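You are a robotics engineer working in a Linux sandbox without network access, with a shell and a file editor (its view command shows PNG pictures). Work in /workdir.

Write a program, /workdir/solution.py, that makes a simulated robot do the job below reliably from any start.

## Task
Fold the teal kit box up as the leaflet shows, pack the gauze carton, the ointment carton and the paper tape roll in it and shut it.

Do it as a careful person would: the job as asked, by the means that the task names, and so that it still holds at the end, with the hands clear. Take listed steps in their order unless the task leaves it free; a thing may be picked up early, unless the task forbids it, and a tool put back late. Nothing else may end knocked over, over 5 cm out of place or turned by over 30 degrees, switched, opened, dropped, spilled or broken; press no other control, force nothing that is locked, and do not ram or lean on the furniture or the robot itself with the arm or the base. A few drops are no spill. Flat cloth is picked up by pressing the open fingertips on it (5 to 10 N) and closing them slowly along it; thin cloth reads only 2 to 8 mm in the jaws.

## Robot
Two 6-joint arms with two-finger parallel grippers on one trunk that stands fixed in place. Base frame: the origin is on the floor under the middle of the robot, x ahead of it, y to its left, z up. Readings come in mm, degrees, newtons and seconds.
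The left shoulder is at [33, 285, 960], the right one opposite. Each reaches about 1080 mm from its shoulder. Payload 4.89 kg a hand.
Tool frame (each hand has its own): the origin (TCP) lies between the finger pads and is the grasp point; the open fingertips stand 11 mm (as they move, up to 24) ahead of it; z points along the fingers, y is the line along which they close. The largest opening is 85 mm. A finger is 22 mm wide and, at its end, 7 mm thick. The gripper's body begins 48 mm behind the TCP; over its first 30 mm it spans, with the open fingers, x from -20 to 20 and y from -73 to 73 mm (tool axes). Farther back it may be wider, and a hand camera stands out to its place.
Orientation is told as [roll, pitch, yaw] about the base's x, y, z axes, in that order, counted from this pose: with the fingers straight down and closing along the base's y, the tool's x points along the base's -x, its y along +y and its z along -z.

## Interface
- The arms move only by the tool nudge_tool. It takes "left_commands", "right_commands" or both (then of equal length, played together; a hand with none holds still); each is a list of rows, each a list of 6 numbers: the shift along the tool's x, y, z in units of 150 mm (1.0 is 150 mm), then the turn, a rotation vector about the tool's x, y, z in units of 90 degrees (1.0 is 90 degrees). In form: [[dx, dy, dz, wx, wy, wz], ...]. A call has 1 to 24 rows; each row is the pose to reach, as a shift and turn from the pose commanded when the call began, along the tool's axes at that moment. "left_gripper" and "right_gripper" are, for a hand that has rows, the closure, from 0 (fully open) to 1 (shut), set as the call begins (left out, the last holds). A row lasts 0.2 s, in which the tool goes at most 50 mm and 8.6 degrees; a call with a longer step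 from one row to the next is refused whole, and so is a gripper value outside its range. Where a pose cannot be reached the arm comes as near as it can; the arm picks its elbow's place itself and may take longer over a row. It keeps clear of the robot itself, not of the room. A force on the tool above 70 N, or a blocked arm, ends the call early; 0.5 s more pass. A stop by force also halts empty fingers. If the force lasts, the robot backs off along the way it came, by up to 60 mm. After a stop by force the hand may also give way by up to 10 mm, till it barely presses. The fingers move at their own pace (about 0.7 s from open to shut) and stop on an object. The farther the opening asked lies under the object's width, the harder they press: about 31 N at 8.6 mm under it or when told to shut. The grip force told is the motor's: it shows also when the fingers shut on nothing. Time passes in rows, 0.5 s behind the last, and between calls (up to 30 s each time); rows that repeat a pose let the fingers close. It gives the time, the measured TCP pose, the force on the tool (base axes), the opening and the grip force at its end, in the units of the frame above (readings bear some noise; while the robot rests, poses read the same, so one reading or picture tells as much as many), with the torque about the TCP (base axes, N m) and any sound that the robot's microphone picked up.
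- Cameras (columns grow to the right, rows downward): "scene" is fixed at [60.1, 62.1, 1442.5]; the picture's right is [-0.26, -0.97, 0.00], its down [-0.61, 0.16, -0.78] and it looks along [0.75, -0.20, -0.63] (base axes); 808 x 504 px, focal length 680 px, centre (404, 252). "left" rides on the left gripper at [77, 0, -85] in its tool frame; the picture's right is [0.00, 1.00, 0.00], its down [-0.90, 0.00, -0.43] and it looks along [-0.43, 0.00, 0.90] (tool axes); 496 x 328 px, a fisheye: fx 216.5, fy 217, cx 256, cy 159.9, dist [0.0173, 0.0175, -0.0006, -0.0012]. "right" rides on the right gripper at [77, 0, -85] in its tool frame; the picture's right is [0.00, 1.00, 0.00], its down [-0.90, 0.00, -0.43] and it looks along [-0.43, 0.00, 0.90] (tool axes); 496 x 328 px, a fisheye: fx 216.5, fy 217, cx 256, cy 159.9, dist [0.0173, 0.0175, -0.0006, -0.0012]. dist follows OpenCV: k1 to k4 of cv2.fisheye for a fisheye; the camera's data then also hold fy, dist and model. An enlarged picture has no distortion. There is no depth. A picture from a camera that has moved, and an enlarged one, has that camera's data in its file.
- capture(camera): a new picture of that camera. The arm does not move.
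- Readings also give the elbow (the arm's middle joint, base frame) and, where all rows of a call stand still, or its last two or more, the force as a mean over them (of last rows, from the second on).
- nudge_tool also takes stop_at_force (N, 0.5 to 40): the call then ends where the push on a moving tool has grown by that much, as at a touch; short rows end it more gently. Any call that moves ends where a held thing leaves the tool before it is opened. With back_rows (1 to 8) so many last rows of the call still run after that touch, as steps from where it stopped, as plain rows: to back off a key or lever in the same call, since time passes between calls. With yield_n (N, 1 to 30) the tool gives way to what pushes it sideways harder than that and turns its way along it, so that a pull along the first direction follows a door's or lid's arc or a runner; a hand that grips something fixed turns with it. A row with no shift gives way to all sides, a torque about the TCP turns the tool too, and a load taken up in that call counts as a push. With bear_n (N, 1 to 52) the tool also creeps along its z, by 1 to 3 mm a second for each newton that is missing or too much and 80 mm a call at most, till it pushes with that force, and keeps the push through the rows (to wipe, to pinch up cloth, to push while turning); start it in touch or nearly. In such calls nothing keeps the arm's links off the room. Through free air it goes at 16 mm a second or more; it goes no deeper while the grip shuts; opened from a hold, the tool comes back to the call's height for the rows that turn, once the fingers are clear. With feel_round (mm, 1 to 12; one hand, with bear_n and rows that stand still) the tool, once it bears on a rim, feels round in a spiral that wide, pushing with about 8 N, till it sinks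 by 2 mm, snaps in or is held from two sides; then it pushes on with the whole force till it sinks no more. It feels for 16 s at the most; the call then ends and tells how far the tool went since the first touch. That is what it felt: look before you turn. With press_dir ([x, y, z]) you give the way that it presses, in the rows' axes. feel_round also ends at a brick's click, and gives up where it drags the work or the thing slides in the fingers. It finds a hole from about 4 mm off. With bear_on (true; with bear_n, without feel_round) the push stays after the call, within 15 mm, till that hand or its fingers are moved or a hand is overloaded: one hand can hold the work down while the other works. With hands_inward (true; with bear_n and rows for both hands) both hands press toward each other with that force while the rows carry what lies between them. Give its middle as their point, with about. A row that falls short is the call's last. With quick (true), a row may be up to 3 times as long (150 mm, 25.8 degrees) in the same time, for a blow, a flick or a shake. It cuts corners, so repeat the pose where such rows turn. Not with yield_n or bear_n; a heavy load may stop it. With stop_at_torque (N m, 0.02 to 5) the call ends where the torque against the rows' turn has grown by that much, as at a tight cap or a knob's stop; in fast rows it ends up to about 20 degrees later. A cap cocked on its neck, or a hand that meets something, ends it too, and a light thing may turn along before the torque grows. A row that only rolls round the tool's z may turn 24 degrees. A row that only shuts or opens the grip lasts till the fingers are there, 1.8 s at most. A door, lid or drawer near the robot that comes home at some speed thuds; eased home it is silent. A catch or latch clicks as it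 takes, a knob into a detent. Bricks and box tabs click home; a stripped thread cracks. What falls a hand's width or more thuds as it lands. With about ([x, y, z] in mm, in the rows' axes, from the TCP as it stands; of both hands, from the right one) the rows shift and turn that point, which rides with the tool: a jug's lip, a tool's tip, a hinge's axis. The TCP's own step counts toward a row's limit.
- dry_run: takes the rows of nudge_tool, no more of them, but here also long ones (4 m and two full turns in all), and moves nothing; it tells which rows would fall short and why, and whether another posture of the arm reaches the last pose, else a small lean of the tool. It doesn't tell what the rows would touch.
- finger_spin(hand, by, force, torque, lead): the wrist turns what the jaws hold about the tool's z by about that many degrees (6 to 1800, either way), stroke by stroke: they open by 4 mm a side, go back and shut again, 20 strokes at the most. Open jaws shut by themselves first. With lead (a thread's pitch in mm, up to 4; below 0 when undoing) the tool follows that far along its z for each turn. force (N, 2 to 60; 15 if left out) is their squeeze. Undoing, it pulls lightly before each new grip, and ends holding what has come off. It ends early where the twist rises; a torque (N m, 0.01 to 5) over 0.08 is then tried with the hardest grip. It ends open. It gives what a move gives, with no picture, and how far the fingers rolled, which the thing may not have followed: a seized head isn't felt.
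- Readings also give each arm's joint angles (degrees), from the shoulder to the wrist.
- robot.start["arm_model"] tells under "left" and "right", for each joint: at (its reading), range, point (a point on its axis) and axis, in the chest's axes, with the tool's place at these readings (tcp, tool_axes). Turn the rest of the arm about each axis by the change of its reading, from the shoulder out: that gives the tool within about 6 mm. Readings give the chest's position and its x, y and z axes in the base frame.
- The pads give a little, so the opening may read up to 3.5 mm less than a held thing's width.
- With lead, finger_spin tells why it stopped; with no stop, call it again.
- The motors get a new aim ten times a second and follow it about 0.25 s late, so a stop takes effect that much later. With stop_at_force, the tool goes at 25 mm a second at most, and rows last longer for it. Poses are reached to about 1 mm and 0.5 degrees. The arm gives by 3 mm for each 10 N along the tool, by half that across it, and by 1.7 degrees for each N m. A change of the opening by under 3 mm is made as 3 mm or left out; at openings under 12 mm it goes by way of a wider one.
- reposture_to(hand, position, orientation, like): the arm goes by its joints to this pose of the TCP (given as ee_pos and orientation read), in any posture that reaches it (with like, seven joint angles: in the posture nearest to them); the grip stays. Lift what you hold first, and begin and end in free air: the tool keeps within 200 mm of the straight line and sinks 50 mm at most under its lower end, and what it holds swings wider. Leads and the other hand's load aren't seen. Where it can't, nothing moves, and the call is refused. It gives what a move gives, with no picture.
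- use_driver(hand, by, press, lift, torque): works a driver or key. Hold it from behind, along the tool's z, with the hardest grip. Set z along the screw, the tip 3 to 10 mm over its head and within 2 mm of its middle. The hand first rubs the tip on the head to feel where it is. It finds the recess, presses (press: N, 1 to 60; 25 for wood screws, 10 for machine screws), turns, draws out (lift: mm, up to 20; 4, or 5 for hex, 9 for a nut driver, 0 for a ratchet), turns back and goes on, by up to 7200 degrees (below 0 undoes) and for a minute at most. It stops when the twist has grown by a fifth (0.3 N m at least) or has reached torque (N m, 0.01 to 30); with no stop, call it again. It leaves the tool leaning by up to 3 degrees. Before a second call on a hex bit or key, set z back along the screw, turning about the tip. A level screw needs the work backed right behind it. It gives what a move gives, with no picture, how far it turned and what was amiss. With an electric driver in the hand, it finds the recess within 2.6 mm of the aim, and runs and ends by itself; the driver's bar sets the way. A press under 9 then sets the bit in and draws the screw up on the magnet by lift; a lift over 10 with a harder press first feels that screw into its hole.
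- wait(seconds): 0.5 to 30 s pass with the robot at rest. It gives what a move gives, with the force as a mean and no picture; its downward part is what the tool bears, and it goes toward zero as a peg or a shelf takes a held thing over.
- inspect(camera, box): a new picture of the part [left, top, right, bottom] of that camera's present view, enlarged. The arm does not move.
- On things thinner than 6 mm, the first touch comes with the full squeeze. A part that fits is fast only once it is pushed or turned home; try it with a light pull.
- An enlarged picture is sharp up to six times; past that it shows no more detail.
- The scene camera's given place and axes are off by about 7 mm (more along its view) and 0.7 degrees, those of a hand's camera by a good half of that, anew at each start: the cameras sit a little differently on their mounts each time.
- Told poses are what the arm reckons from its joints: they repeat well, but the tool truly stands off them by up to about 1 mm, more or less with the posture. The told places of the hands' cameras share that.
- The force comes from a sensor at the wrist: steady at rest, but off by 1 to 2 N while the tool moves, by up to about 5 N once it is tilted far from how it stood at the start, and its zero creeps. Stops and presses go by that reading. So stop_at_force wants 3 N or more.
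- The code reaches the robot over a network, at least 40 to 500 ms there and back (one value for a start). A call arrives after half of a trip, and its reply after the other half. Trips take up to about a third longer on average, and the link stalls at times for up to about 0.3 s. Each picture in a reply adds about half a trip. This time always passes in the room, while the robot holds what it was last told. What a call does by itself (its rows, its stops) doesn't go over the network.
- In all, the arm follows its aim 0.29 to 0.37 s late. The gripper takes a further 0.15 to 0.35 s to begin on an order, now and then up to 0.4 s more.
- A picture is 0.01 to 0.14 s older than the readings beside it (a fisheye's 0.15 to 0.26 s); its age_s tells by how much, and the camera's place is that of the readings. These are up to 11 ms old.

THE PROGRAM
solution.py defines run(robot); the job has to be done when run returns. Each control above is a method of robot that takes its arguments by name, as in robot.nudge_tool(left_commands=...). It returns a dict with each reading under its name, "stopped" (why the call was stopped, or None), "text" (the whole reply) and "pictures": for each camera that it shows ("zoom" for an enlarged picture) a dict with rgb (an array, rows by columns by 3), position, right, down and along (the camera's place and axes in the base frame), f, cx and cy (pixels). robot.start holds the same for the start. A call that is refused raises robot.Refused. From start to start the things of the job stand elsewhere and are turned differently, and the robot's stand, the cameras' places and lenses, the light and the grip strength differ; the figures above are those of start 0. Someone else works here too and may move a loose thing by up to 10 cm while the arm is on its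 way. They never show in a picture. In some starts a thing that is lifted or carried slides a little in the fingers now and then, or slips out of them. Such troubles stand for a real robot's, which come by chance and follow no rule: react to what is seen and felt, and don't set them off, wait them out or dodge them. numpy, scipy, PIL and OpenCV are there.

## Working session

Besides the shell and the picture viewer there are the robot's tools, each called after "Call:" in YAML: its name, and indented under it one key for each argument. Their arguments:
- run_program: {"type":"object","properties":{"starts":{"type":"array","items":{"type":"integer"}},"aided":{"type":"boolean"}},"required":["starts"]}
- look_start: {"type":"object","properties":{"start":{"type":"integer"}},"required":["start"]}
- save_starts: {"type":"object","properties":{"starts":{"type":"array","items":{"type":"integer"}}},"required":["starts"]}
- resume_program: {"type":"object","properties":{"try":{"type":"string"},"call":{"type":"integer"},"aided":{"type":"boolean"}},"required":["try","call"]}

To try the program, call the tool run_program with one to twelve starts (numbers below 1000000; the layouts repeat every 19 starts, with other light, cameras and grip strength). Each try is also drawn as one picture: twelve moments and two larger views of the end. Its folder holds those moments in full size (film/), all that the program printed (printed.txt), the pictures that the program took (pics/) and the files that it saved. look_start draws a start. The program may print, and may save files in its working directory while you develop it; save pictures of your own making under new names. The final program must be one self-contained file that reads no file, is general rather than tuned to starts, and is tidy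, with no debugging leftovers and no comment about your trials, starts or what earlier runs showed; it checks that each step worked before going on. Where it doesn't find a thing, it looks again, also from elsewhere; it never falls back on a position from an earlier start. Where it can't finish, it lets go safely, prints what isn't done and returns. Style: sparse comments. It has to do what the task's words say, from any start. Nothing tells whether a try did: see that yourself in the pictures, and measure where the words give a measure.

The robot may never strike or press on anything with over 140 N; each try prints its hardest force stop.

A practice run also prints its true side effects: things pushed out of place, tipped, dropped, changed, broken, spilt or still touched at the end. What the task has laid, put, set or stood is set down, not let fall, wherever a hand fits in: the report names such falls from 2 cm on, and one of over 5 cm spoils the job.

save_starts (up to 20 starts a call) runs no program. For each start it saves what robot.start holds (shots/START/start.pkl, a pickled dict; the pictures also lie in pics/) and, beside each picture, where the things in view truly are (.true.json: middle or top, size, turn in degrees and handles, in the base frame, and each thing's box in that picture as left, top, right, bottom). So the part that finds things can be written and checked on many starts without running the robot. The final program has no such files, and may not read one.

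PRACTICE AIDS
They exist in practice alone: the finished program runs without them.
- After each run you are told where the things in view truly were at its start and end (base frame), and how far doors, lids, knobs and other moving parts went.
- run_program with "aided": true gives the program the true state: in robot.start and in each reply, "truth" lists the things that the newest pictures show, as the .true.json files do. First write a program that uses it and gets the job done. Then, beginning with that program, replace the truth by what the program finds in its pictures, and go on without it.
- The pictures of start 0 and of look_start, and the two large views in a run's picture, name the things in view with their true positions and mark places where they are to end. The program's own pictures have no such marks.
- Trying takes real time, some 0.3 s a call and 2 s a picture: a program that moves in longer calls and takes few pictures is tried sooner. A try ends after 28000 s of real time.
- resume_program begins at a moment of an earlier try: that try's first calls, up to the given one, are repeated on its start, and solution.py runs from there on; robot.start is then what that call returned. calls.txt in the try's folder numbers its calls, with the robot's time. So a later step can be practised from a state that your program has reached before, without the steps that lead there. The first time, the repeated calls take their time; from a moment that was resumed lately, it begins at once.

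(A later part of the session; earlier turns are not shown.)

```bash
cd /workdir && cat sol/p5_rig.py sol/p6_ways.py
```

```text
# ---------------------------------------------------------------- moving

REST = np.array([-15.0, -8, 92, 84, 90, 0])


class Slipped(Failed):
    """A held thing left the fingers."""


class Rig:
    """The robot's controls, in poses of the room."""

    def __init__(self, robot):
        self.robot, self.reading = robot, robot.start
        self.aim = {h: self.pose(h) for h in HANDS}
        self.target = dict(self.aim)
        self.opening = {h: min(self.width(h), WIDEST) for h in HANDS}
        self.load = {h: () for h in HANDS}
        self.heard, self.trail = '', []
        self.errors = {camera: np.zeros(6) for camera in ('scene', *HANDS)}
        self.first_pose = dict(self.aim)
        self.first_view = {c: self.view(c, robot.start['pictures'].get(c) or robot.capture(camera=c)['pictures'][c])
                           for c in self.errors}

    def pose(self, hand):
        R = Rotation.from_euler('xyz', self.reading[hand + '_orientation'], degrees=True).as_matrix()
        return frame(R @ DOWN, self.reading[hand + '_ee_pos'])

    def force(self, hand):
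        return np.array(self.reading[hand + '_force'], float)

    def width(self, hand):
        return self.reading[hand + '_grip_width']

    def holds(self, hand):
        return self.reading[hand + '_grip_force'] > 5

    def note(self, reply):
        self.reading = reply
        self.heard += ' '.join(line for line in reply['text'].splitlines() if line.startswith('heard'))
        return reply

    def wait(self, seconds):
        self.note(self.robot.wait(seconds=seconds))

    def view(self, camera, picture):
        arms = [Posture(h, self.pose(h), min(self.width(h), WIDEST), self.load[h]) for h in HANDS]
        balls = np.vstack([np.c_[arm.balls, arm.radii + 3] for arm in arms])
        return View(camera, picture, self.pose(camera)[:3, :3] if camera in HANDS else np.eye(3), self.errors, balls)

    def look(self, camera, points=None):
        """A picture; with points, enlarged on them, or None where they are out of sight."""
        if points is None:
            return self.view(camera, self.robot.capture(camera=camera)['pictures'][camera])
        lens = self.first_view[camera]
        if camera in HANDS:
            points = apply(self.first_pose[camera] @ np.linalg.inv(self.pose(camera)), points)
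        pixels = lens.project(points)
        pixels = pixels[lens.inside(pixels)]
        if len(pixels) < 4:
            return None
        size = lens.size
        middle, half = (pixels.max(0) + pixels.min(0)) / 2, np.ptp(pixels, axis=0) / 2 + 12
        if (half > 0.36 * size).any():
            return self.look(camera)
        half = size * max((half / size).max(), 0.125)
        middle = np.clip(middle, half, size - half)
        reply = self.robot.inspect(camera=camera, box=[int(v) for v in (*(middle - half), *(middle + half))])
        return self.view(camera, reply['pictures']['zoom'])

    def rows(self, keys, step, turn):
        """Key poses of both hands, filled in so that no step is too long, each with its key's number."""
        rows, last = [], self.aim
        for number, key in enumerate(keys):
            count = max(1, *(int(np.ceil(np.max(np.divide(gap(last[h], key[h]), (step, turn))))) for h in HANDS))
            rows += [(number, {h: blend(last[h], key[h], (k + 1) / count) for h in HANDS}) for k in range(count)]
            last = key
        return rows

    def move(self, paths, step=10.0, turn=6.0, rest=0, grip=None, **options):
        """Takes the hands through their poses together; a hand without a path keeps its target."""
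        paths = {h: np.reshape(paths.get(h, self.target[h]), (-1, 4, 4)) for h in HANDS}
        keys = [{h: p[min(k, len(p) - 1)] for h, p in paths.items()} for k in range(max(map(len, paths.values())) + rest)]
        self.target = dict(keys[-1])
        passed = [dict(self.aim)]
        self.trail.append((passed, {h: self.opening[h] for h in grip or ()}))
        self.opening.update(grip or {})
        grips = {h + '_gripper': float(1 - opening / WIDEST) for h, opening in (grip or {}).items()}
        rows, stops = self.rows(keys, step, turn), 0
        while rows:
            part, rows = rows[:24], rows[24:]
            commands = {}
            for h in HANDS:
                steps = [np.linalg.inv(self.aim[h]) @ row[h] for _, row in part]
                commands[h + '_commands'] = [[*(S[:3, 3] / 150), *(rotvec(S[:3, :3]) / 90)] for S in steps]
            stop = self.note(self.robot.nudge_tool(**commands, **grips, **options))['stopped']
            self.aim, grips = dict(part[-1][1]), {}
            if not stop:
                passed += [row for _, row in part]
                continue
            done = min(int(re.search(r'row (\d+)|$', stop).group(1) or 1), len(part))
            self.aim = {h: self.pose(h) for h in HANDS}
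            off = [sum(sum(gap(row[h], self.aim[h])) for h in HANDS) for _, row in part[:done]]
            passed += [row for _, row in part[:np.argmin(off)]]
            stops += 1
            if 'left the tool' in stop and not any(map(len, self.load.values())) and stops < 5:
                rows = self.rows(keys[part[done - 1][0]:], step, turn)
                continue
            self.target = dict(self.aim)
            if 'as was asked' in stop:
                return True
            raise (Slipped if 'left the tool' in stop else Failed)(stop.split(';')[0])
        return False

    def draw_back(self):
        """Undoes all moves since the empty hands were last in free air; a held thing goes back to its place."""
        trail = self.trail[::-1]
        try:
            for passed, openings in trail:
                self.move({h: [row[h] for row in passed[::-1]] for h in HANDS}, step=25, turn=8, rest=1)
                for hand, opening in openings.items():
                    self.load[hand] = self.load[hand] if opening <= self.opening[hand] else ()
                    self.grip(hand, opening)
        finally:
            self.trail = []

    def grip(self, hand, opening):
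        if abs(opening - self.opening[hand]) > 0.5:
            self.move({}, rest=4, grip={hand: opening})

    def settle(self, hands=HANDS):
        """In free air: the measured pose is what has been commanded."""
        for hand in hands:
            self.aim[hand] = self.pose(hand)
            distance, angle = gap(self.aim[hand], self.target[hand])
            if distance > 20 or angle > 6:
                self.target[hand] = self.aim[hand]
                raise Failed(f'the {hand} hand did not get to its place')

    def posture(self, hand, poses=None):
        return Posture(hand, self.target[hand] if poses is None else poses, self.opening[hand], self.load[hand])

    def route(self, hand, start, goal, other, blocks):
        """A path from pose to pose, straight or by the joints, that keeps clear of the blocks and the other arm."""
        other = self.posture(OTHER[hand], other)

        def room(poses):
            arm = self.posture(hand, poses)
            return np.minimum(np.minimum(arm.room(blocks), arm.own_room()),
                              ball_gaps(arm.balls, arm.radii, other.balls, other.radii) - 10)

        first, last = room(np.array([start, goal]))
        for poses in trial_paths(hand, start, goal) if last > -3 else ():
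            away = np.linalg.norm(poses[:, None, :3, 3] - [start[:3, 3], goal[:3, 3]], axis=-1)
            if (room(poses) >= np.minimum(22, ([first - 4, last - 4] + 0.15 * away).min(1))).all():
                return thinned(poses)
        return None

    def travel(self, goals, blocks, openings=None, step=48):
        """Brings the hands to their goals, one after the other; one that is in the way goes to rest first."""
        empty = not any(map(len, self.load.values()))
        for hand, opening in (openings or {}).items():
            self.grip(hand, min(opening, self.opening[hand]))
        for hand in HANDS:
            idle, other = hand not in goals, OTHER[hand]
            if idle and other in goals:
                arms = self.posture(hand), self.posture(other, goals[other])
                if ball_gaps(arms[0].balls, arms[0].radii, arms[1].balls, arms[1].radii) < 130:
                    goals = goals | {hand: chain(hand, REST)[0]}
        goals = [(h, T) for h, T in goals.items() if max(gap(self.target[h], T)) > 0.5]
        asides = [[]] + [[(h, chain(h, REST)[0])] for h in HANDS]
        asides += [asides[1] + asides[2], asides[2] + asides[1]]
        named = dict(goals)
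        for aside, order in itertools.product(asides, itertools.permutations(goals)):
            poses, legs = dict(self.target), []
            for hand, goal in aside + list(order):
                path = self.route(hand, poses[hand], goal, poses[OTHER[hand]], blocks)
                if path is None:
                    break
                poses[hand] = goal
                legs.append((hand, path))
            else:
                for hand, path in legs:
                    self.trail = [] if empty else self.trail
                    self.move({hand: path}, step=step, turn=8.4, rest=2)
                    self.settle([hand])
                for hand, opening in (openings or {}).items():
                    self.grip(hand, opening)
                self.trail = [] if empty else self.trail
                return
        raise NoWay(f"no free way for the {' and '.join(named)} hand")


def trial_paths(hand, start, goal):
    """Paths within the joints' ranges, the plainest first."""
    ends = joints(hand, np.array([start, goal]))
    low, high = np.minimum(JOINT_LOW, ends.min(0)) - 2, np.maximum(JOINT_HIGH, ends.max(0)) + 2
    count = int(np.max(np.divide(gap(start, goal), (12, 3)))) + 2
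    straight = np.array([blend(start, goal, t) for t in np.linspace(0, 1, count)])
    q = joints(hand, straight)
    if ((q > low) & (q < high)).all() and np.abs(np.diff(q, axis=0)).max() < 8:
        yield straight[1:]
    random = np.random.default_rng(0)
    lifts = sorted(itertools.product((0, 50, 110, 190), repeat=2), key=sum)
    for k in range(120):
        up = lifts[k] if k < len(lifts) else lifts[random.integers(len(lifts))]
        lifted = joints(hand, np.array([shifted(start, up[0] * Z), shifted(goal, up[1] * Z)]))
        lifted[:, 2] = np.maximum(lifted[:, 2], np.minimum(ends[:, 2], 15))
        via = [] if k < len(lifts) else [lifted.mean(0) + random.normal([0, -10, -5, -10, 0, 0], 15)]
        stations = np.array([ends[0], lifted[0], *via, lifted[1], ends[1]])
        if ((stations > low) & (stations < high)).all():
            yield chain(hand, np.vstack([
                np.linspace(a, b, int(np.max(np.abs(b - a) * [1, 1, 1, 0.6, 0.6, 0.3]) / 1.5) + 2)[1:]
                for a, b in zip(stations, stations[1:])]))[0]


def thinned(poses):
    """As few of the poses as keep each step within one row."""
    kept = [poses[0]]
    for pose, following in zip(poses, poses[1:]):
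        distance, angle = gap(kept[-1], following)
        if distance > 42 or angle > 8:
            kept.append(pose)
    return np.array(kept + [poses[-1]])


# ---------------------------------------------------------------- choosing among ways to do a move

NEVER = 1e3


def strain(room, comfort):
    return np.where(room < 0, NEVER, 10 * np.clip(1 - room / comfort, 0, 1) ** 2)


class Ways:
    """Ways for one hand to do a move. Make turns a choice into the stages of a path, in the work's axes;
    the last entry of a choice is its cost. The gripper keeps off the blocks; its pads may meet the touched.
    In so many last poses, the work rides along."""

    def __init__(self, make, choices, blocks=(), touched=(), opening=0.0, load=(), riding=0):
        self.make, self.opening, self.load, self.blocks = make, opening, load, list(blocks)
        paths = np.array([np.concatenate(make(*choice[:-1])) for choice in choices])
        grip = np.array([*gripper_balls(opening), *load])
        balls = carried(paths[:, :paths.shape[1] - riding], grip)
        costs = (np.array([choice[-1] for choice in choices], float)
                 + strain(clearance(balls, grip[:, 3], blocks).min(1), 6) / 2
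                 + strain(clearance(balls[..., PADS:, :], grip[PADS:, 3], touched).min(1), 10) / 2)
        good = np.flatnonzero(costs < NEVER / 2)
        self.choices, self.costs = [choices[k][:-1] for k in good], costs[good]
        self.paths = paths[good][:, np.unique(np.linspace(0, paths.shape[1] - 1, 9).round().astype(int))]

    def rated(self, hand, T, walls, keep):
        """The best of them for this hand: their costs, their choices, and the arm's balls on the way."""
        poses = in_room(T, self.paths)
        q = joints(hand, poses)
        slack = np.minimum(q - JOINT_LOW, JOINT_HIGH - q).min((1, 2), initial=NEVER)
        costs = self.costs + strain(slack, 20) + NEVER * (np.abs(np.diff(q[..., 5])) > 150).any(1)
        tall = [b for b in moved_blocks(T, self.blocks) if b[0][2, 3] > T[2, 3] + 70]
        left, good = [k for k in np.argsort(costs) if costs[k] < NEVER], []
        while left and len(good) < keep / 2:
            batch, left = left[:keep], left[keep:]
            arm = Posture(hand, poses[batch], self.opening, self.load)
            costs[batch] += (strain(arm.own_room().min(1), 40) + strain(arm.room(walls).min(1), 25)
                             + strain(arm.room(tall, arm.gripper).min(1), 25))
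            good += [k for k in batch if costs[k] < NEVER]
        good.sort(key=costs.__getitem__)
        arm = Posture(hand, poses[good], self.opening, self.load)
        return costs[good], [self.choices[k] for k in good], arm.balls[:, :, PADS - 2:], arm.radii[PADS - 2:]


def choose(T, walls, worker, helper=None, hands=HANDS, keep=80):
    """The cost of the easiest way to do a move, the working hand, and the choices for it and the helping hand."""
    best = (NEVER, None, None, None)
    for hand in hands:
        costs, choices, balls, radii = worker.rated(hand, T, walls, keep)
        if not choices or costs[0] >= best[0]:
            continue
        if helper is None:
            best = (costs[0], hand, choices[0], None)
            continue
        other_costs, other_choices, others, other_radii = helper.rated(OTHER[hand], T, walls, 3 * keep)
        for cost, choice, arm in zip(costs, choices, balls):
            count = np.searchsorted(other_costs, best[0] - cost - 0.3)
            if count == 0:
                break
            gaps = np.full(count, 500.0)
            for pose in arm[::2]:
                near = np.flatnonzero(gaps > 0)
                gaps[near] = np.minimum(gaps[near], ball_gaps(pose, radii, others[near], other_radii).min(1))
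            totals = cost + other_costs[:count] + strain(gaps - 4, 30)
            if totals.min() < best[0]:
                best = (totals.min(), hand, choice, other_choices[totals.argmin()])
    return best


# ---------------------------------------------------------------- the moves, in box axes

EDGE = 46.0  # where the table's edge runs under the box
TABLE_TOP = [block(np.eye(4), (-600, -900, -30), (EDGE, 900, 0))]
WALL_TOP = 50.8
PRELOAD = 5.0  # a finger that is sent this far into the card presses with about 15 N
FINGER = grid((-11, 11), (-7, 7), np.arange(-30, 0.1))  # the edges of the shut fingers, from the middle of their tip
SPINS = range(0, 360, 30)


def tilt(spin, lean_x=0.0, lean_y=0.0):
    """Fingers down, the camera to -x at spin 0; the wrist leans toward +x and +y."""
    return rot([-lean_y, lean_x, 0]) @ rot(spin * Z) @ DOWN


def tool(point, R, anchor=(0, 0, 24)):
    return frame(R, np.asarray(point, float) - R @ anchor)


def standing(point, R):
    """Shut fingers that stand on a level face at this point."""
    return tool(np.asarray(point, float) - (FINGER @ R[2]).min() * Z, R)


def touching(name, angles, R, spot):
    """Shut fingers that touch a panel's outer face, their tip behind this spot of it."""
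    F = panel_frame(name, angles)
    points = FINGER @ R.T @ F[:3, :3]
    reach = points[PANELS[name].holds(points + spot), 2].max()
    return tool(apply(F, spot - (SKIN + reach) * Z), R)


def raised(pose, height):
    return frame(pose[:3, :3], [*pose[:2, 3], height])


def swept(angles, name, last):
    """All panels as obstacles, one of them on its way to this angle."""
    still = [n for n in NAMES if n not in family(name)]
    return card(angles, still) + [b for a in span(angles[name], last, 30) for b in card(angles | {name: a}, family(name))]


def beside(angles, name):
    """The table and the panels that stay still while this one is folded."""
    return TABLE_TOP + card(angles, [n for n in NAMES if n not in family(name) + [PANELS[name].parent]])


def leans(most, step=10):
    steps = np.arange(-most, most + 1, step)
    return [(x, y) for x in steps for y in steps if np.hypot(x, y) <= most + 1]


def press_ways(spots, blocks, most=30, strokes=(np.eye(4),)):
    """A shut finger comes down on one of the spots (x, y, z, cost), and may drag the card by these motions.
    Stages: above, touching, dragging."""
    def make(x, y, z, spin, lean_x, lean_y):
        pose = standing((x, y, z), tilt(spin, lean_x, lean_y))
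        return [raised(pose, 115)], [pose], [stroke @ pose for stroke in strokes]

    choices = [(x, y, z, spin, *lean, cost + np.hypot(*lean) / 20)
               for x, y, z, cost in spots for spin in SPINS for lean in leans(most, most / 2)]
    level = spots[0][2]
    tall = [b for b in blocks if b[0][2, 3] + np.abs(b[0][2, :3]) @ b[1] > level + 6]
    return Ways(make, choices, tall, TABLE_TOP, riding=len(strokes))


def look_ways(target, distance, most=30):
    """The hand's camera gets the target into the clear part of its picture."""
    def make(spin, lean_x, lean_y):
        return [[tool(target, tilt(spin, lean_x, lean_y), np.array([77, 0, -85]) + distance * unit(np.array([-0.1, 0, 1])))]]

    return Ways(make, [(spin, *lean, np.hypot(*lean) / 20) for spin in SPINS for lean in leans(most, most / 2)])


def on_card(*spots):
    return [(x, y, 2 * SKIN, cost) for x, y, cost in spots]


def flip_ways(angles, name, bend, y):
    """A finger takes a side or a wing from below and folds it over. Stages: above, in, up, back, out."""
    panel = PANELS[name]
    out = panel.out
    flat = angles[name] < 45
    first = angles[name] - 18 if not flat else -12 if out[0] > 0 else np.degrees(np.arcsin(29 / panel.length))
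    spot = panel.corners[0] * X + (panel.length - 12) * out + y * Y

    def make(spin, lean, sideways):
        def at(angle):
            R = rot(out[0] * (lean - np.interp(angle, (75, 165), (0, 25))) * Y) @ tilt(spin, 0, sideways)
            return touching(name, angles | {name: angle}, R, spot)

        start, back = at(first), [at(a) for a in span(bend - 10, 55, 20)]
        outside = shifted(start, (38 if flat else 8) * out)
        return ([raised(outside, 115)], [outside], [start], [at(a) for a in span(first, bend, 12)[1:]], back,
                [raised(back[-1], 115)])

    usual = 45 if out[0] > 0 else 35
    choices = [(spin, lean, sideways, abs(wrap(spin, 180)) / 25 + abs(lean - usual) / 5 + abs(sideways) / 20)
               for spin in SPINS for lean in (usual - 8, usual, usual + 8) for sideways in (-30, -15, 0, 15, 30)]
    return Ways(make, choices, beside(angles, name))


def seesaw_ways(angles, name, bend, y):
    """Both open fingertips rock the blank over the table's edge, so that its far side rises.
    Stages: above, down on the card, tilted, flat again, out."""
    pivot, anchor = EDGE * X, (0, 0, tip_lead(WIDEST))

    def make(spin, sideways):
        R = tilt(spin, 0, sideways)
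        corner = 11 * np.sin(np.radians(abs(sideways)))

        def rocked(angle, depth):
            on = tool((EDGE - 13, y, 2 * SKIN + corner), R, anchor)
            return shifted(frame(rot(angle * Y), pivot) @ frame(p=-pivot) @ on, -depth * Z)

        return ([rocked(0, -90)], [rocked(0, -25), rocked(0, 3)],
                [rocked(7, 3), rocked(14, 3)], [rocked(7, 4), rocked(-2, 8)], [rocked(0, -20), rocked(0, -100)])

    choices = [(spin, sideways, abs(sideways) / 8) for spin in (90, 270) for sideways in (-20, -10, 0, 10, 20)]
    tall = [b for b in swept(angles, name, bend) if b[0][2, 3] > 8]
    return Ways(make, choices, tall, opening=WIDEST)


def ear_ways(angles, name, bend):
    """An upright finger sweeps an ear round into the tray. Stages as for a side."""
    panel = PANELS[name]
    spot = np.array([np.sign(panel.corners[0, 0]) * 104, panel.corners[0, 1] + 37 * panel.out[1], 0])

    def make(spin, lean_x, lean_y):
        def at(angle):
            return touching(name, angles | {name: angle}, tilt(spin, lean_x, lean_y), spot)

        first = angles[name] - 25
        start, back = at(first), [at(a) for a in span(bend - 10, 60, 20)]
        return ([raised(start, 115)], [start], [start], [at(a) for a in span(first, bend, 15)[1:]], back,
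                [raised(back[-1], 115)])

    choices = [(spin, *lean, np.hypot(*lean) / 12) for spin in SPINS for lean in leans(20)]
    return Ways(make, choices, beside(angles, name), card(angles, [panel.parent]))


def lift_ways(angles, name, bend):
    """A finger that lies nearly level lifts a wall or the flap by its overhanging end. Stages as for a side."""
    panel = PANELS[name]
    spot = np.array([64, 284, 0]) if name == 'flap' else np.array([76, 74 * panel.out[1], 0]) + 26 * panel.out

    def make(spin, lean, sideways):
        def at(angle):
            return touching(name, angles | {name: angle}, rot(sideways * Z) @ tilt(spin, lean), spot)

        start, back = at(min(angles[name], 60) - 16), [at(a) for a in span(bend - 10, 10, 20)]
        outside, off = shifted(start, 60 * X), shifted(back[-1], 70 * X)
        return ([raised(outside, 115)], [outside], [start], [at(a) for a in span(angles[name] - 10, bend, 12)], back,
                [off, raised(off, 115)])

    beside_wing = name == 'back'
    choices = [(spin, lean, turn, (spin == 0) + abs(lean - 64) / 5 + abs(turn) / 8)
               for spin in (0, 180) for lean in (52, 60, 68, 76) for turn in (-24, -12, 0, 12, 24)
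               if not beside_wing or (lean >= 60 and turn <= 0)]
    return Ways(make, choices, beside(angles, name))


def lower_ways(angles):
    """A finger lays the raised lid flat again. Stages: above, down."""
    def make(spin, lean_x, lean_y):
        way = [standing(apply(panel_frame('lid', {'back': a}), (0, 220, SKIN)), tilt(spin, lean_x, lean_y))
               for a in np.linspace(angles['back'] + angles['lid'] + 15, 0, 8)]
        return [shifted(way[0], 40 * Z)], way

    choices = [(spin, *lean, np.hypot(*lean) / 20) for spin in SPINS for lean in leans(30, 15) if lean[1] <= 0]
    return Ways(make, choices, card(angles, ['near side', 'far side']))


ROLL_OPENING = 40.0


def roll_ways(angles):
    """One finger of the half open gripper pushes the front wall up and its inner wall over and down.
    Stages: above, up and over, down, pinch, out."""
    lead = tip_lead(ROLL_OPENING)

    def make(spin, lean_x):
        side = 1 if spin == 0 else -1

        def at(y, z, lean=0.0, off=27):
            R = rot(lean * X) @ tilt(spin, lean_x)
            return tool((0, y, z + 11 * np.sin(np.radians(abs(lean_x)))), R, (0, side * off, lead))

        def polar(y, z, radius, angle):
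            return y + radius * np.sin(np.radians(angle)), z + radius * np.cos(np.radians(angle))

        first = np.clip(angles['front'] - 14, 25, 60)
        up = [at(*polar(-75.4, SKIN, r, a - 90), 35) for a, r in zip(np.linspace(first, 90, 6), np.linspace(70, 90, 6))]
        over = [at(*polar(*polar(*polar(-74, 49.4, 7, 0.7 * a), SKIN, a - 90), 34, a), 35 * (1 - a / 80))
                for a in range(0, 81, 10)]
        outside = shifted(up[0], -40 * Y)
        return ([raised(outside, 130)], [outside, *up, *over], [at(-58.5, z, off=0) for z in (48, 8)],
                [at(y, 7, off=0) for y in (-63.4, -67.5, -70.5)], [at(-69, 7, off=0), at(-69, 90, off=0)])

    choices = [(spin, lean, abs(lean) / 4) for spin in (0, 180) for lean in (-20, -10, 0, 10, 20)]
    return Ways(make, choices, beside(angles, 'front'), opening=ROLL_OPENING)


FRONT_FINGER = grid((-11, 11), (0,), np.arange(-30, 0.1, 2))
FRONT_FINGER = np.vstack([FRONT_FINGER + d * Y for d in (-3.5, 3.5)])


def shut_ways(angles):
    """From the near side, one finger of the open gripper swings the lid over, while the other comes to lie
    behind the back wall and keeps it upright. Stages: above, in, up, over, flap in, down, home, out."""
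    def make(spin, lean, turn):
        side = 1 if spin == 180 else -1
        tip = np.array([0, 46 * side, tip_lead(WIDEST)])

        def at(wall, lid, x, roll, behind=None):
            R = rot(-roll * X) @ rot(turn * Z) @ tilt(spin, lean)
            F = panel_frame('lid', {'back': wall, 'lid': lid})
            pusher, backer = ((FRONT_FINGER - d * tip * Y) @ R.T + x * X for d in (0, 2))
            point = apply(F, [x, 122, -SKIN - (pusher[pusher[:, 0] < 88.6] @ F[:3, 2]).max()])
            along = 80
            if behind is not None:
                along = (75.4 + behind - backer[backer[:, 0] < 92, 1].min() - point[1]) / F[1, 1]
            return tool(point + along * F[:3, 1], R, tip)

        def rising(total):
            return at(0.62 * total, 0.38 * total, np.interp(total, (20, 70), (74, 70)), np.interp(total, (0, 90), (20, 45)))

        def lowering(lid, behind=0):
            return at(90, lid, 70, min(45, 105 - lid), behind)

        start = at(-3, 0, 74, 20)
        outside = shifted(start, 60 * X)
        return ([raised(outside, 115)], [outside, start], [rising(t) for t in range(0, 121, 8)],
                [rising(128), rising(136), lowering(52, 4), lowering(56, 1), lowering(62)],
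                [lowering(a) for a in (61, 60, 66, 72, 78)], [lowering(a) for a in range(80, 93, 2)],
                [shifted(lowering(92), 70 * Z)])

    choices = [(spin, lean, turn, (spin == 0) + abs(lean - 60) / 2 + abs(turn) / 2)
               for spin in (0, 180) for lean in (55, 60, 65) for turn in (0,)]
    return Ways(make, choices, TABLE_TOP + card(angles, ['near side']), opening=WIDEST)


def guide_ways(angles):
    """A shut finger holds the tray by the top of its front wall and guides the flap in behind it.
    Stages: above, holding, leaning back, upright again, out."""
    def make(x, spin, lean_x):
        def at(lean, y=-63, up=0):
            R = rot(lean * X) @ tilt(spin, lean_x)
            height = WALL_TOP + (75.4 + y) * np.tan(np.radians(lean)) + 7 * np.sin(np.radians(abs(lean_x)))
            return tool((x, y, height + up), R, (-11, 0, 24))

        return ([at(5, up=60)], [at(5)], [at(15), at(30), at(40)], [at(20), at(5)], [at(5, -72, 6), at(5, -110, 60)])

    choices = [(x, 90, lean, abs(x) / 10 + abs(lean) / 3) for x in (-20, 0) for lean in (-20, -10, 0, 10)]
    raised_lid = [b for total in (90, 104) for b in card(angles | {'back': 0.62 * total, 'lid': 0.38 * total}, family('lid'))]
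    return Ways(make, choices, raised_lid)


def carry_ways(motions):
    """The gripper takes the tray by its front wall and slides it by these motions. Stages: above, down, along."""
    def make(spin, lean):
        pose = standing((0, -70.5, 15), tilt(spin, lean))
        return [raised(pose, 115)], [pose], [motion @ pose for motion in motions]

    return Ways(make, [(spin, lean, abs(lean) / 6) for spin in (0, 180) for lean in (-30, -15, 0, 15, 30)], opening=35)


def push_ways(distance):
    """A finger pushes the shut box onto the table. Stages: above, down, along, off."""
    def make(spin, lean):
        R = tilt(spin, lean)
        pose = shifted(standing((93, 0, 14), R), -(FINGER @ R[0]).min() * X)
        outside = shifted(pose, 15 * X)
        return [raised(outside, 115)], [outside], [shifted(pose, -distance * X)], [shifted(outside, -distance * X)]

    return Ways(make, [(spin, lean, abs(lean - 10) / 10) for spin in (0, 90, 180, 270) for lean in (5, 15, 30)])


class Grasp:
    """How an item is held: across its width or its length, the fingers leaning about the line they close along."""

    def __init__(self, name, turn, lean):
        length, width, self.height = SIZES[name]
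        self.name, self.turn, self.lean = name, turn, lean
        self.width = length if turn else width
        lead = tip_lead(self.width)
        sin, cos = np.sin(np.radians(abs(lean))), np.cos(np.radians(lean))
        self.tool = tool((0, 0, 3 + 7 * cos + 11 * sin), tilt(0, lean), (0, 0, lead - 7))
        balls = item_balls(name)
        self.load = np.c_[apply(np.linalg.inv(frame(rot(turn * Z)) @ self.tool), balls[:, :3]), balls[:, 3]]

    def ways(self, places, blocks, opening, load=()):
        """To the item at one of the places (x, y, z, yaw, cost), in the item's own axes.
        Stages: a pose that has it in view, down, up."""
        def make(x, y, z, yaw):
            pose = frame(rot((yaw + self.turn) * Z), (x, y, z)) @ self.tool
            above = shifted(pose, (75 - z) * Z)
            return ([above if len(load) else shifted(pose, 35 * Z - 70 * pose[:3, 2])],
                    [shifted(pose, 40 * Z), shifted(pose, 20 * Z), pose], [above])

        return Ways(make, places, blocks, opening=opening, load=load)

    def taking(self, blocks):
        """The jaws turn a carton that lies askew between them."""
        askew = {GAUZE: (0, -12, 12), OINTMENT: (0, -15, 15, -30, 30, -42, 42), TAPE: range(0, 180, 20)}[self.name]
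        places = [(0, 0, 0, yaw + half, 0 if self.name == TAPE else abs(yaw) / 3) for yaw in askew for half in (0, 180)]
        return self.ways(places, blocks, WIDEST if self.name != TAPE else 75.0)

    def putting(self, places, blocks):
        return self.ways(places, blocks, self.width + 8, self.load)


def grasps(name):
    return [Grasp(name, turn, lean) for lean in (0, -15, 15, -30, 30, -42, 42, -52, 52)
            for turn in ((0, 90) if name == GAUZE else (0,))]
```

```bash
cd /workdir && cat sol/p7_bench.py; cat sol/p4_room.py
```

```text
# ---------------------------------------------------------------- knowing where things are

TYPICAL_HEIGHT = 740.0  # of a table; a first guess only
TABLE_DEPTH = 550.0


class Bench:
    """The table with the box and the items on it, as last seen."""

    def __init__(self, robot):
        self.rig = Rig(robot)
        self.box = self.table = self.ends = self.leaflet = None
        self.items = {}

    def survey(self):
        rig = self.rig
        views = list(rig.first_view.values())
        self.find_blank(views)
        self.find_room(views)
        for hand in HANDS:
            rig.grip(hand, 0)
        for hand in HANDS:
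            rig.travel({OTHER[hand]: chain(OTHER[hand], REST)[0]}, self.obstacles(margin=40))
            views += self.look_round(hand, apply(self.box.T, 55 * Y), (400, 400, 400, 260))
        rig.travel({h: chain(h, REST)[0] for h in HANDS}, self.obstacles(margin=40))
        views += [rig.look('scene'), rig.look('scene', self.box.corners()) or rig.look('scene')]
        self.box = fit_box(self.box, views, cameras=rig.errors, height=20)[0]
        self.find_room(views)
        self.feel_height()
        self.box = fit_box(self.box, views, reaches=(3, 2, 1.5), cameras=rig.errors)[0]
        self.find_room(views)

    def find_blank(self, views):
        for _ in range(2):
            for view in views:
                middle = teal_patch(view, TYPICAL_HEIGHT)
                if middle is None:
                    continue
                for error in self.rig.errors.values():
                    error[:] = 0
                box = search_box(Box(frame(p=middle)), views, 110, range(0, 360, 8))
                self.box = fit_box(box, views, reaches=(20, 12, 8, 5, 3, 2), cameras=self.rig.errors, height=20)[0]
                found, total = support(self.box, views, reach=4)
                if found > max(80, 0.5 * total):
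                    return
            self.rig.move({h: shifted(self.rig.target[h], 80 * Z) for h in HANDS}, step=25, rest=2)
            views[:] = [self.rig.look(camera) for camera in self.rig.errors]
        raise Failed('the flat box was not found')

    def find_room(self, views):
        self.table = find_edge(self.box, views)
        if self.box.T[:3, 0] @ self.table[:3, 0] < 0:
            self.box = self.box.mirrored()
        self.leaflet = find_leaflet(self.table, views)
        for name in SIZES:
            self.items[name] = find_item(name, views, self.table, *self.raster())
        things = [self.box.corners()] + [pose[:3, 3] + [[-20], [20]] * self.table[:3, 1] for pose in self.seen().values()]
        self.ends = find_ends(self.table, views, np.vstack(things))

    def raster(self):
        return np.arange(-TABLE_DEPTH - 20, 60, 3.0), np.arange(-640, 640, 3.0)

    def seen(self):
        return {name: pose for name, pose in self.items.items() if pose is not None}

    def walls(self, margin=0.0, but=None):
        """What the arms keep away from, other than the table's top and the box."""
        T, end = self.table, self.ends[1]
        return [block(T, (-900, -2000, -700), (margin - TABLE_DEPTH, 2000, 1500)),
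                block(T, (-900, -2000, 230 - margin), (margin - TABLE_DEPTH + 70, 2000, 380 + margin)),
                block(T, (-900, end - margin / 2, -700), (1500, end + 300, 1500)),
                block(self.leaflet, (0, -LEAFLET[1] / 2 - 8, -40), (LEAFLET[0] + 5, LEAFLET[1] / 2 + 8, 3 + margin))
                ] + [item_block(name, pose, -10) for name, pose in self.seen().items() if name != but]

    def obstacles(self, margin=0.0):
        top = block(self.table, (-TABLE_DEPTH, self.ends[0] - 100, -60), (0, self.ends[1], margin))
        return self.walls(margin) + [top] + moved_blocks(self.box.T, card(self.box.angles))

    def look_round(self, hand, target, distances):
        """Pictures of a place from poses that differ as much as they can."""
        rig, poses, views = self.rig, [self.rig.target[hand]], []
        for distance in distances:
            ways = look_ways(target, distance)
            costs, choices, _, _ = ways.rated(hand, np.eye(4), self.obstacles(margin=40), 300)
            easy = [ways.make(*choice)[0][0] for cost, choice in zip(costs, choices) if cost < costs[0] + 6]
            easy = [pose for pose in easy if abs(joints(hand, pose)[5]) < 120]
            if easy:
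                poses.append(max(easy, key=lambda P: min(gap(P, Q)[1] + 100 * np.linalg.norm(P[:3, 2] - Q[:3, 2])
                                                         for Q in poses[-2:])))
        for pose in sorted(poses[1:], key=lambda P: joints(hand, P)[5]):
            try:
                rig.travel({hand: pose}, self.obstacles(margin=40))
            except NoWay:
                continue
            views.append(rig.look(hand))
        return views

    def plan(self, worker, helper=None, T=None, but=None, hands=HANDS):
        """Chooses hands and ways. Gives the hands with a function each that tells its stages in the room."""
        cost, hand, *choices = choose(self.box.T if T is None else T, self.walls(but=but), worker, helper, hands)
        if hand is None:
            raise NoWay('the arms cannot reach that')
        return [(h, ways, choice) for h, ways, choice in zip((hand, OTHER[hand]), (worker, helper), choices) if ways]

    def stages(self, part):
        _, ways, choice = part
        return [in_room(self.box.T, stage) for stage in ways.make(*choice)]

    def approach(self, worker, helper=None):
        """Brings the hands over the box for a move and looks again from there. Gives each hand and its stages."""
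        parts, before = self.plan(worker, helper), self.box.T
        for _ in range(2):
            self.rig.travel({part[0]: self.stages(part)[0][0] for part in parts}, self.obstacles(),
                            {hand: ways.opening for hand, ways, _ in parts})
            arrived = dict(self.rig.target)
            self.locate()
            distance, angle = gap(before, self.box.T)
            if distance > 12 or angle > 4:
                raise Failed('the box has moved')
            if all(max(gap(arrived[h], self.rig.target[h])) < 1 for h in HANDS):
                break
        else:
            self.rig.travel({part[0]: self.stages(part)[0][0] for part in parts}, self.obstacles())
        return [value for part in parts for value in (part[0], self.stages(part))]

    def pictures(self, points):
        views = [self.rig.look(camera, points) for camera in self.rig.errors]
        return [view for view in views if view]

    def locate(self, hinges=(), scan=()):
        """Looks where the box is and how the named hinges stand; the first of them may be anywhere in scan."""
        for attempt in range(3):
            views = self.better_pictures(apply(self.box.T, 40 * Y)) if attempt else self.pictures(self.box.corners())
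            box = fit_box(self.box, views, reaches=(10, 6, 3))[0]
            if attempt:
                found = search_box(self.box, views, 130, range(-42, 43, 6))
                found = fit_box(found, views, reaches=(20, 12, 8, 5, 3))[0]
                box = max(box, found, key=lambda tried: support(tried, views)[0])
            if scan:
                box = scan_hinge(box, views, hinges[0], scan)
            loose = [name for name, angle in box.angles.items() if abs(angle) > 3 and name not in hinges]
            for name in loose if attempt else ():
                box = scan_hinge(box, views, name, box.angles[name] + np.arange(-40, 41, 8))
            box, spread = fit_box(box, views, dict.fromkeys(hinges, 15) | dict.fromkeys(loose, 2), reaches=(5, 3, 2, 1.5))
            found, total = support(box, views)
            spread = spread[:3 + len(hinges)]
            self.report(box, spread, hinges, found, total, attempt)
            if found > max(40, (0.55 if attempt else 0.65) * total) and spread[:3].max() < 0.8 and spread.max() < 2 + attempt:
                self.box = box
                return
        raise Failed('the box was not found again')

    def sight(self, name):
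        """Looks where an item is: near its last place first, then all over the table."""
        last = self.items[name]
        for attempt in range(3):
            if attempt == 0 and last is not None:
                views = self.pictures(last[:3, 3] + grid(*[span(-130, 130, 65)] * 2, [0]))
                found = find_item(name, views, frame(p=last[:3, 3]), *[np.arange(-170, 170, 3.0)] * 2)
            else:
                views = self.better_pictures(apply(self.table, (-200, self.ends[attempt % 2] * 0.6, 0)))
                found = find_item(name, views, self.table, *self.raster())
            if found is not None:
                if last is not None:
                    period = {GAUZE: 90, OINTMENT: 180, TAPE: 1e-3}[name]
                    turn = wrap(heading(found[:3, 0]) - heading(last[:3, 0]), period)
                    found = frame(rot(turn * Z) @ last[:3, :3], found[:3, 3])
                self.items[name] = found
                self.report_item(name)
                return
        raise Failed(f'the {name} was not found')

    def report_item(self, *_):
        pass

    def report(self, *_):
        pass

    def better_pictures(self, target):
        """From higher up and other sides, with the arms out of the scene camera's way."""
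        rig, views = self.rig, []
        for hand in HANDS:
            rig.travel({OTHER[hand]: chain(OTHER[hand], REST)[0]}, self.obstacles(margin=40))
            views += self.look_round(hand, target, (340, 300))
        rig.travel({h: chain(h, REST)[0] for h in HANDS}, self.obstacles(margin=40))
        return views + [rig.look('scene')]

    def feel_height(self):
        """Touches the box's base to learn the table's height."""
        rig = self.rig
        (part,) = self.plan(press_ways(on_card((0, 0, 0), (-30, 0, 1)), [], most=10))
        hand, (above, touch, _) = part[0], self.stages(part)
        rig.travel({hand: above[0]}, self.obstacles())
        rig.move({hand: shifted(touch[0], 14 * Z)}, step=20, rest=2)
        if not rig.move({hand: shifted(touch[0], -14 * Z)}, step=1.5, stop_at_force=6):
            raise Failed('the finger did not meet the box')
        rise = rig.pose(hand)[2, 3] - 0.3 - touch[0][2, 3]
        rig.move({hand: above[0]}, step=20, rest=2)
        self.box = self.box.moved(rise * Z)

    def press(self, poses, force=15.0):
        """Sets shut fingers down at these poses, and corrects their depth till they bear about that force."""
        rig = self.rig
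        rig.move({h: shifted(pose, 12 * Z) for h, pose in poses.items()}, step=20, rest=3)
        idle = {h: rig.force(h)[2] for h in poses}
        depths = dict.fromkeys(poses, PRELOAD * force / 15)
        for _ in range(4):
            rig.move({h: shifted(pose, -depths[h] * Z) for h, pose in poses.items()}, step=5, rest=3)
            missing = {h: force - (rig.force(h)[2] - idle[h]) for h in poses}
            if max(map(abs, missing.values())) < 3.5:
                return depths
            depths = {h: depths[h] + np.clip(0.25 * missing[h], -4, 2.5) for h in poses}
        raise Failed('a finger does not bear on the box as it should')

    def lift_off(self, hands, height=115.0):
        rig = self.rig
        level = self.table[2, 3] + height
        rig.move({h: shifted(rig.target[h], max(level - rig.target[h][2, 3], 0) * Z) for h in hands}, step=15, rest=2)
        rig.trail = []
# ---------------------------------------------------------------- the room

def plane(T, xs, ys):
    """The points of a raster in the plane of T, by x and y."""
    return apply(T, grid(xs, ys, [0])).reshape(len(xs), len(ys), 3)


def darkening(views, T, xs, ys, width):
    """How steeply the table's plane darkens along x and y, as a mean over the views; teal does not count."""
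    total, count = 0, 0.5
    for view in views:
        rgb = view.sample(plane(T, xs, ys))
        light = np.where(tealness(rgb) < 0.02, np.log(rgb[..., 0] + rgb[..., 1] + 10), np.nan)
        slope = -np.stack(np.gradient(cv2.GaussianBlur(light, (0, 0), width)), -1)
        size = np.linalg.norm(slope, axis=-1, keepdims=True)
        total = total + np.nan_to_num(slope / (size + 0.04 / width))
        count = count + np.isfinite(size)
    return total / count ** 0.7


def strongest_line(views, T, xs, ys, turns=(0,), width=1):
    """The line across x at which the plane darkens most: its strength, and axes that have it as their y."""
    points, slope, best = grid(xs, ys), darkening(views, T, xs, ys, width).reshape(-1, 2), []
    for turn in turns:
        across, along = rot(turn * Z)[:2, :2].T
        score = np.maximum(slope @ across - np.abs(slope @ along), 0)
        sums = np.histogram(points @ across, xs - (xs[1] - xs[0]) / 2, weights=score)[0]
        sums = np.convolve(sums, [0.5, 1, 0.5], 'same')
        best.append((sums.max(), turn, xs[sums.argmax()]))
    strength, turn, distance = max(best)
    return strength, T @ frame(rot(turn * Z)) @ frame(p=distance * X)


def find_edge(box, views):
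    """The table's axes: the origin on its front edge, x off that edge, y along it away from the robot."""
    lines = [strongest_line(views, box.T @ frame(np.diag([side, 1, 1]), 45 * Y), np.arange(60, 340, 4.0),
                            np.arange(-480, 480, 4.0), np.arange(-42, 42, 0.5)) for side in (1, -1)]
    T = max(lines, key=lambda line: line[0])[1]
    T = strongest_line(views, T, np.arange(-24, 24.0), np.arange(-400, 400.0), np.arange(-2, 2, 0.1), 2)[1]
    return T @ np.diag([1, np.sign(T[:3, 1] @ T[:3, 3]), 1, 1])


def find_ends(T, views, things):
    """Where along the edge the table ends, beyond the points of the things on it."""
    ends = []
    for sign in (-1, 1):
        first = (sign * apply(np.linalg.inv(T), things)[:, 1]).max() + 15
        line = strongest_line(views, T @ frame(np.column_stack([sign * Y, -X, Z])),
                              np.arange(first, first + 360, 4.0), np.arange(20, 500, 4.0))[1]
        ends.append(apply(np.linalg.inv(T), line[:3, 3])[1])
    return ends


LEAFLET = (324, 420)  # up its slope and across
LEAFLET_LEAN = 35


def find_leaflet(T, views):
    """The leaflet's axes: the origin in the middle of its foot, x up its slope, z out of its face."""
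    foot = strongest_line(views, T, np.arange(-460, -260, 3.0), np.arange(-360, 360, 3.0), np.arange(-6, 6, 0.5))[1]
    F = foot @ frame(rot([0, -90 - LEAFLET_LEAN, 0]) @ np.diag([1, 1, -1]))
    xs, ys, wide = np.arange(6, LEAFLET[0], 5.0), np.arange(-500, 500, 5.0), LEAFLET[1] // 5
    sides = darkening(views, F, xs, ys, 1)[..., 1].mean(0)
    teal = np.mean([tealness(view.sample(plane(F, xs, ys))) > 0.08 for view in views], (0, 1))
    score = np.convolve(teal, np.ones(wide + 1), 'valid') / teal.sum() + sides[wide:] - sides[:-wide]
    return F @ frame(p=ys[score.argmax() + wide // 2] * Y)


GAUZE, OINTMENT, TAPE = 'gauze carton', 'ointment carton', 'paper tape roll'
SIZES = {GAUZE: (58, 55, 22), OINTMENT: (92, 28, 21), TAPE: (44, 44, 19)}


def item_block(name, pose, margin=0.0):
    half = np.array(SIZES[name]) * [0.5, 0.5, 1] + margin
    return block(pose, half * [-1, -1, 0], half)


def item_balls(name):
    """Balls that cover an item, in its own axes."""
    length, width, height = SIZES[name]
    if name == TAPE:
        return np.array([(*(13 * rot(turn * Z)[0, :2]), height / 2, 9.5) for turn in range(0, 360, 45)])
    spots = grid(span(10 - length / 2, length / 2 - 10, 14), span(10 - width / 2, width / 2 - 10, 14), [height / 2])
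    return np.c_[spots, np.full(len(spots), 10.5)]


def ring_mean(image, inner, outer, step):
    axis = step * np.arange(-int(outer / step), int(outer / step) + 1)
    radius = np.hypot(*np.meshgrid(axis, axis))
    kernel = ((radius >= inner) & (radius <= outer)).astype(np.float32)
    known = cv2.filter2D(np.isfinite(image).astype(np.float32), -1, kernel)
    total = cv2.filter2D(np.nan_to_num(image).astype(np.float32), -1, kernel)
    return np.where(known > 0.8 * kernel.sum(), total / np.maximum(known, 1), np.nan)


def tints(rgb, ground):
    """Logarithms of red, green and blue against the usual colour of the ground."""
    ground = ground[np.isfinite(ground[..., 0])]
    plain = ground[tealness(ground) < 0.05]
    usual = np.median(plain if len(plain) > 10 else np.vstack([ground, [120, 105, 85]]), 0)
    return np.moveaxis(np.log((rgb + 8) / (usual + 8)), -1, 0)


def likeness(name, rgb, step):
    """How much each place of a top view looks like the middle of this item; about 1 where it is."""
    r, g, b = tints(rgb, rgb)
    if name == TAPE:
        hole, ring, around = (ring_mean(b + r, *radii, step) for radii in ((0, 10), (14.5, 20.5), (25, 31)))
        return np.minimum(0.6 * (ring - hole), 1.25 * (ring - around) + 0.5)
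    tint = b - g - 0.45 * (g - r) - 0.17 if name == GAUZE else r - g - 0.06 - np.maximum(g - b, 0)
    return ring_mean(np.clip(tint / 0.12, 0, 1), 0, 26 if name == GAUZE else 18, step)


def spot_item(name, views, T, xs, ys, most=1):
    """The likeliest place of an item that lies on the plane of T, and how sure that is."""
    points = plane(T, xs, ys)
    maps = np.array([likeness(name, view.sample(points + SIZES[name][2] * Z), xs[1] - xs[0]) for view in views])
    score = np.nansum(np.clip(maps, -0.2, most), 0) / (np.isfinite(maps).sum(0) + 0.4)
    return points.reshape(-1, 3)[score.argmax()], score.max()


def fit_carton(name, views, place):
    """The pose at which the carton's silhouette stands out best from its ground."""
    length, width, height = SIZES[name]
    rim = np.array([row for s in (-0.5, 0.5) for t in np.linspace(-0.42, 0.42, 12)
                    for row in ((t * length, s * width, 0, 0, 2 * s, 0), (s * length, t * width, 0, 2 * s, 0, 0))])
    around = place + 70 * np.array([rot(turn * Z)[0] for turn in range(0, 360, 6)])
    grounds = [(view, view.sample(around)) for view in views if view.shows(view.project(around)).sum() > 15]

    def contrast(view, ground, points):
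        rgb = view.sample(points)
        r, g, b = tints(rgb, ground)
        return np.minimum(np.abs(r - g) + np.abs(b - g) + np.maximum(b, 0), 0.35) * (tealness(rgb) < 0.12)

    yaw = 0
    for turns, radius, step, band in ((range(0, 180, 6), 40, 4, 4), (range(-6, 7, 2), 5, 1, 2), (range(-2, 3), 1, 0.5, 1.2)):
        places, best = place + grid(*[span(-radius, radius, step)] * 2, [0]), []
        for turn in turns:
            R = rot((yaw + turn) * Z)
            points, normals, score = rim[:, :3] @ R.T, rim[:, 3:] @ R.T, np.zeros(len(places))
            for view, ground in grounds:
                facing = (dot(normals, view.eye() - place - points) > 0)[:, None]
                inner = points + np.where(facing, band * (Z - 0.5 * normals), height * Z - band * normals)
                outer = points + np.where(facing, 0, height * Z) + band * normals
                score += np.nansum(contrast(view, ground, places[:, None] + inner)
                                   - contrast(view, ground, places[:, None] + outer), 1)
            best.append((score.max(), yaw + turn, tuple(places[score.argmax()])))
        _, yaw, place = max(best)
        place = np.array(place)
    return frame(rot(yaw * Z), place)


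def find_item(name, views, T, xs, ys):
    """The pose of an item on the plane of T, or None."""
    place, sure = spot_item(name, views, T, xs, ys)
    if sure < 0.2:
        return None
    if name == TAPE:
        return frame(p=spot_item(name, views, frame(p=place), *[np.arange(-42, 43.0)] * 2, most=5)[0])
    return fit_carton(name, views, place)
```

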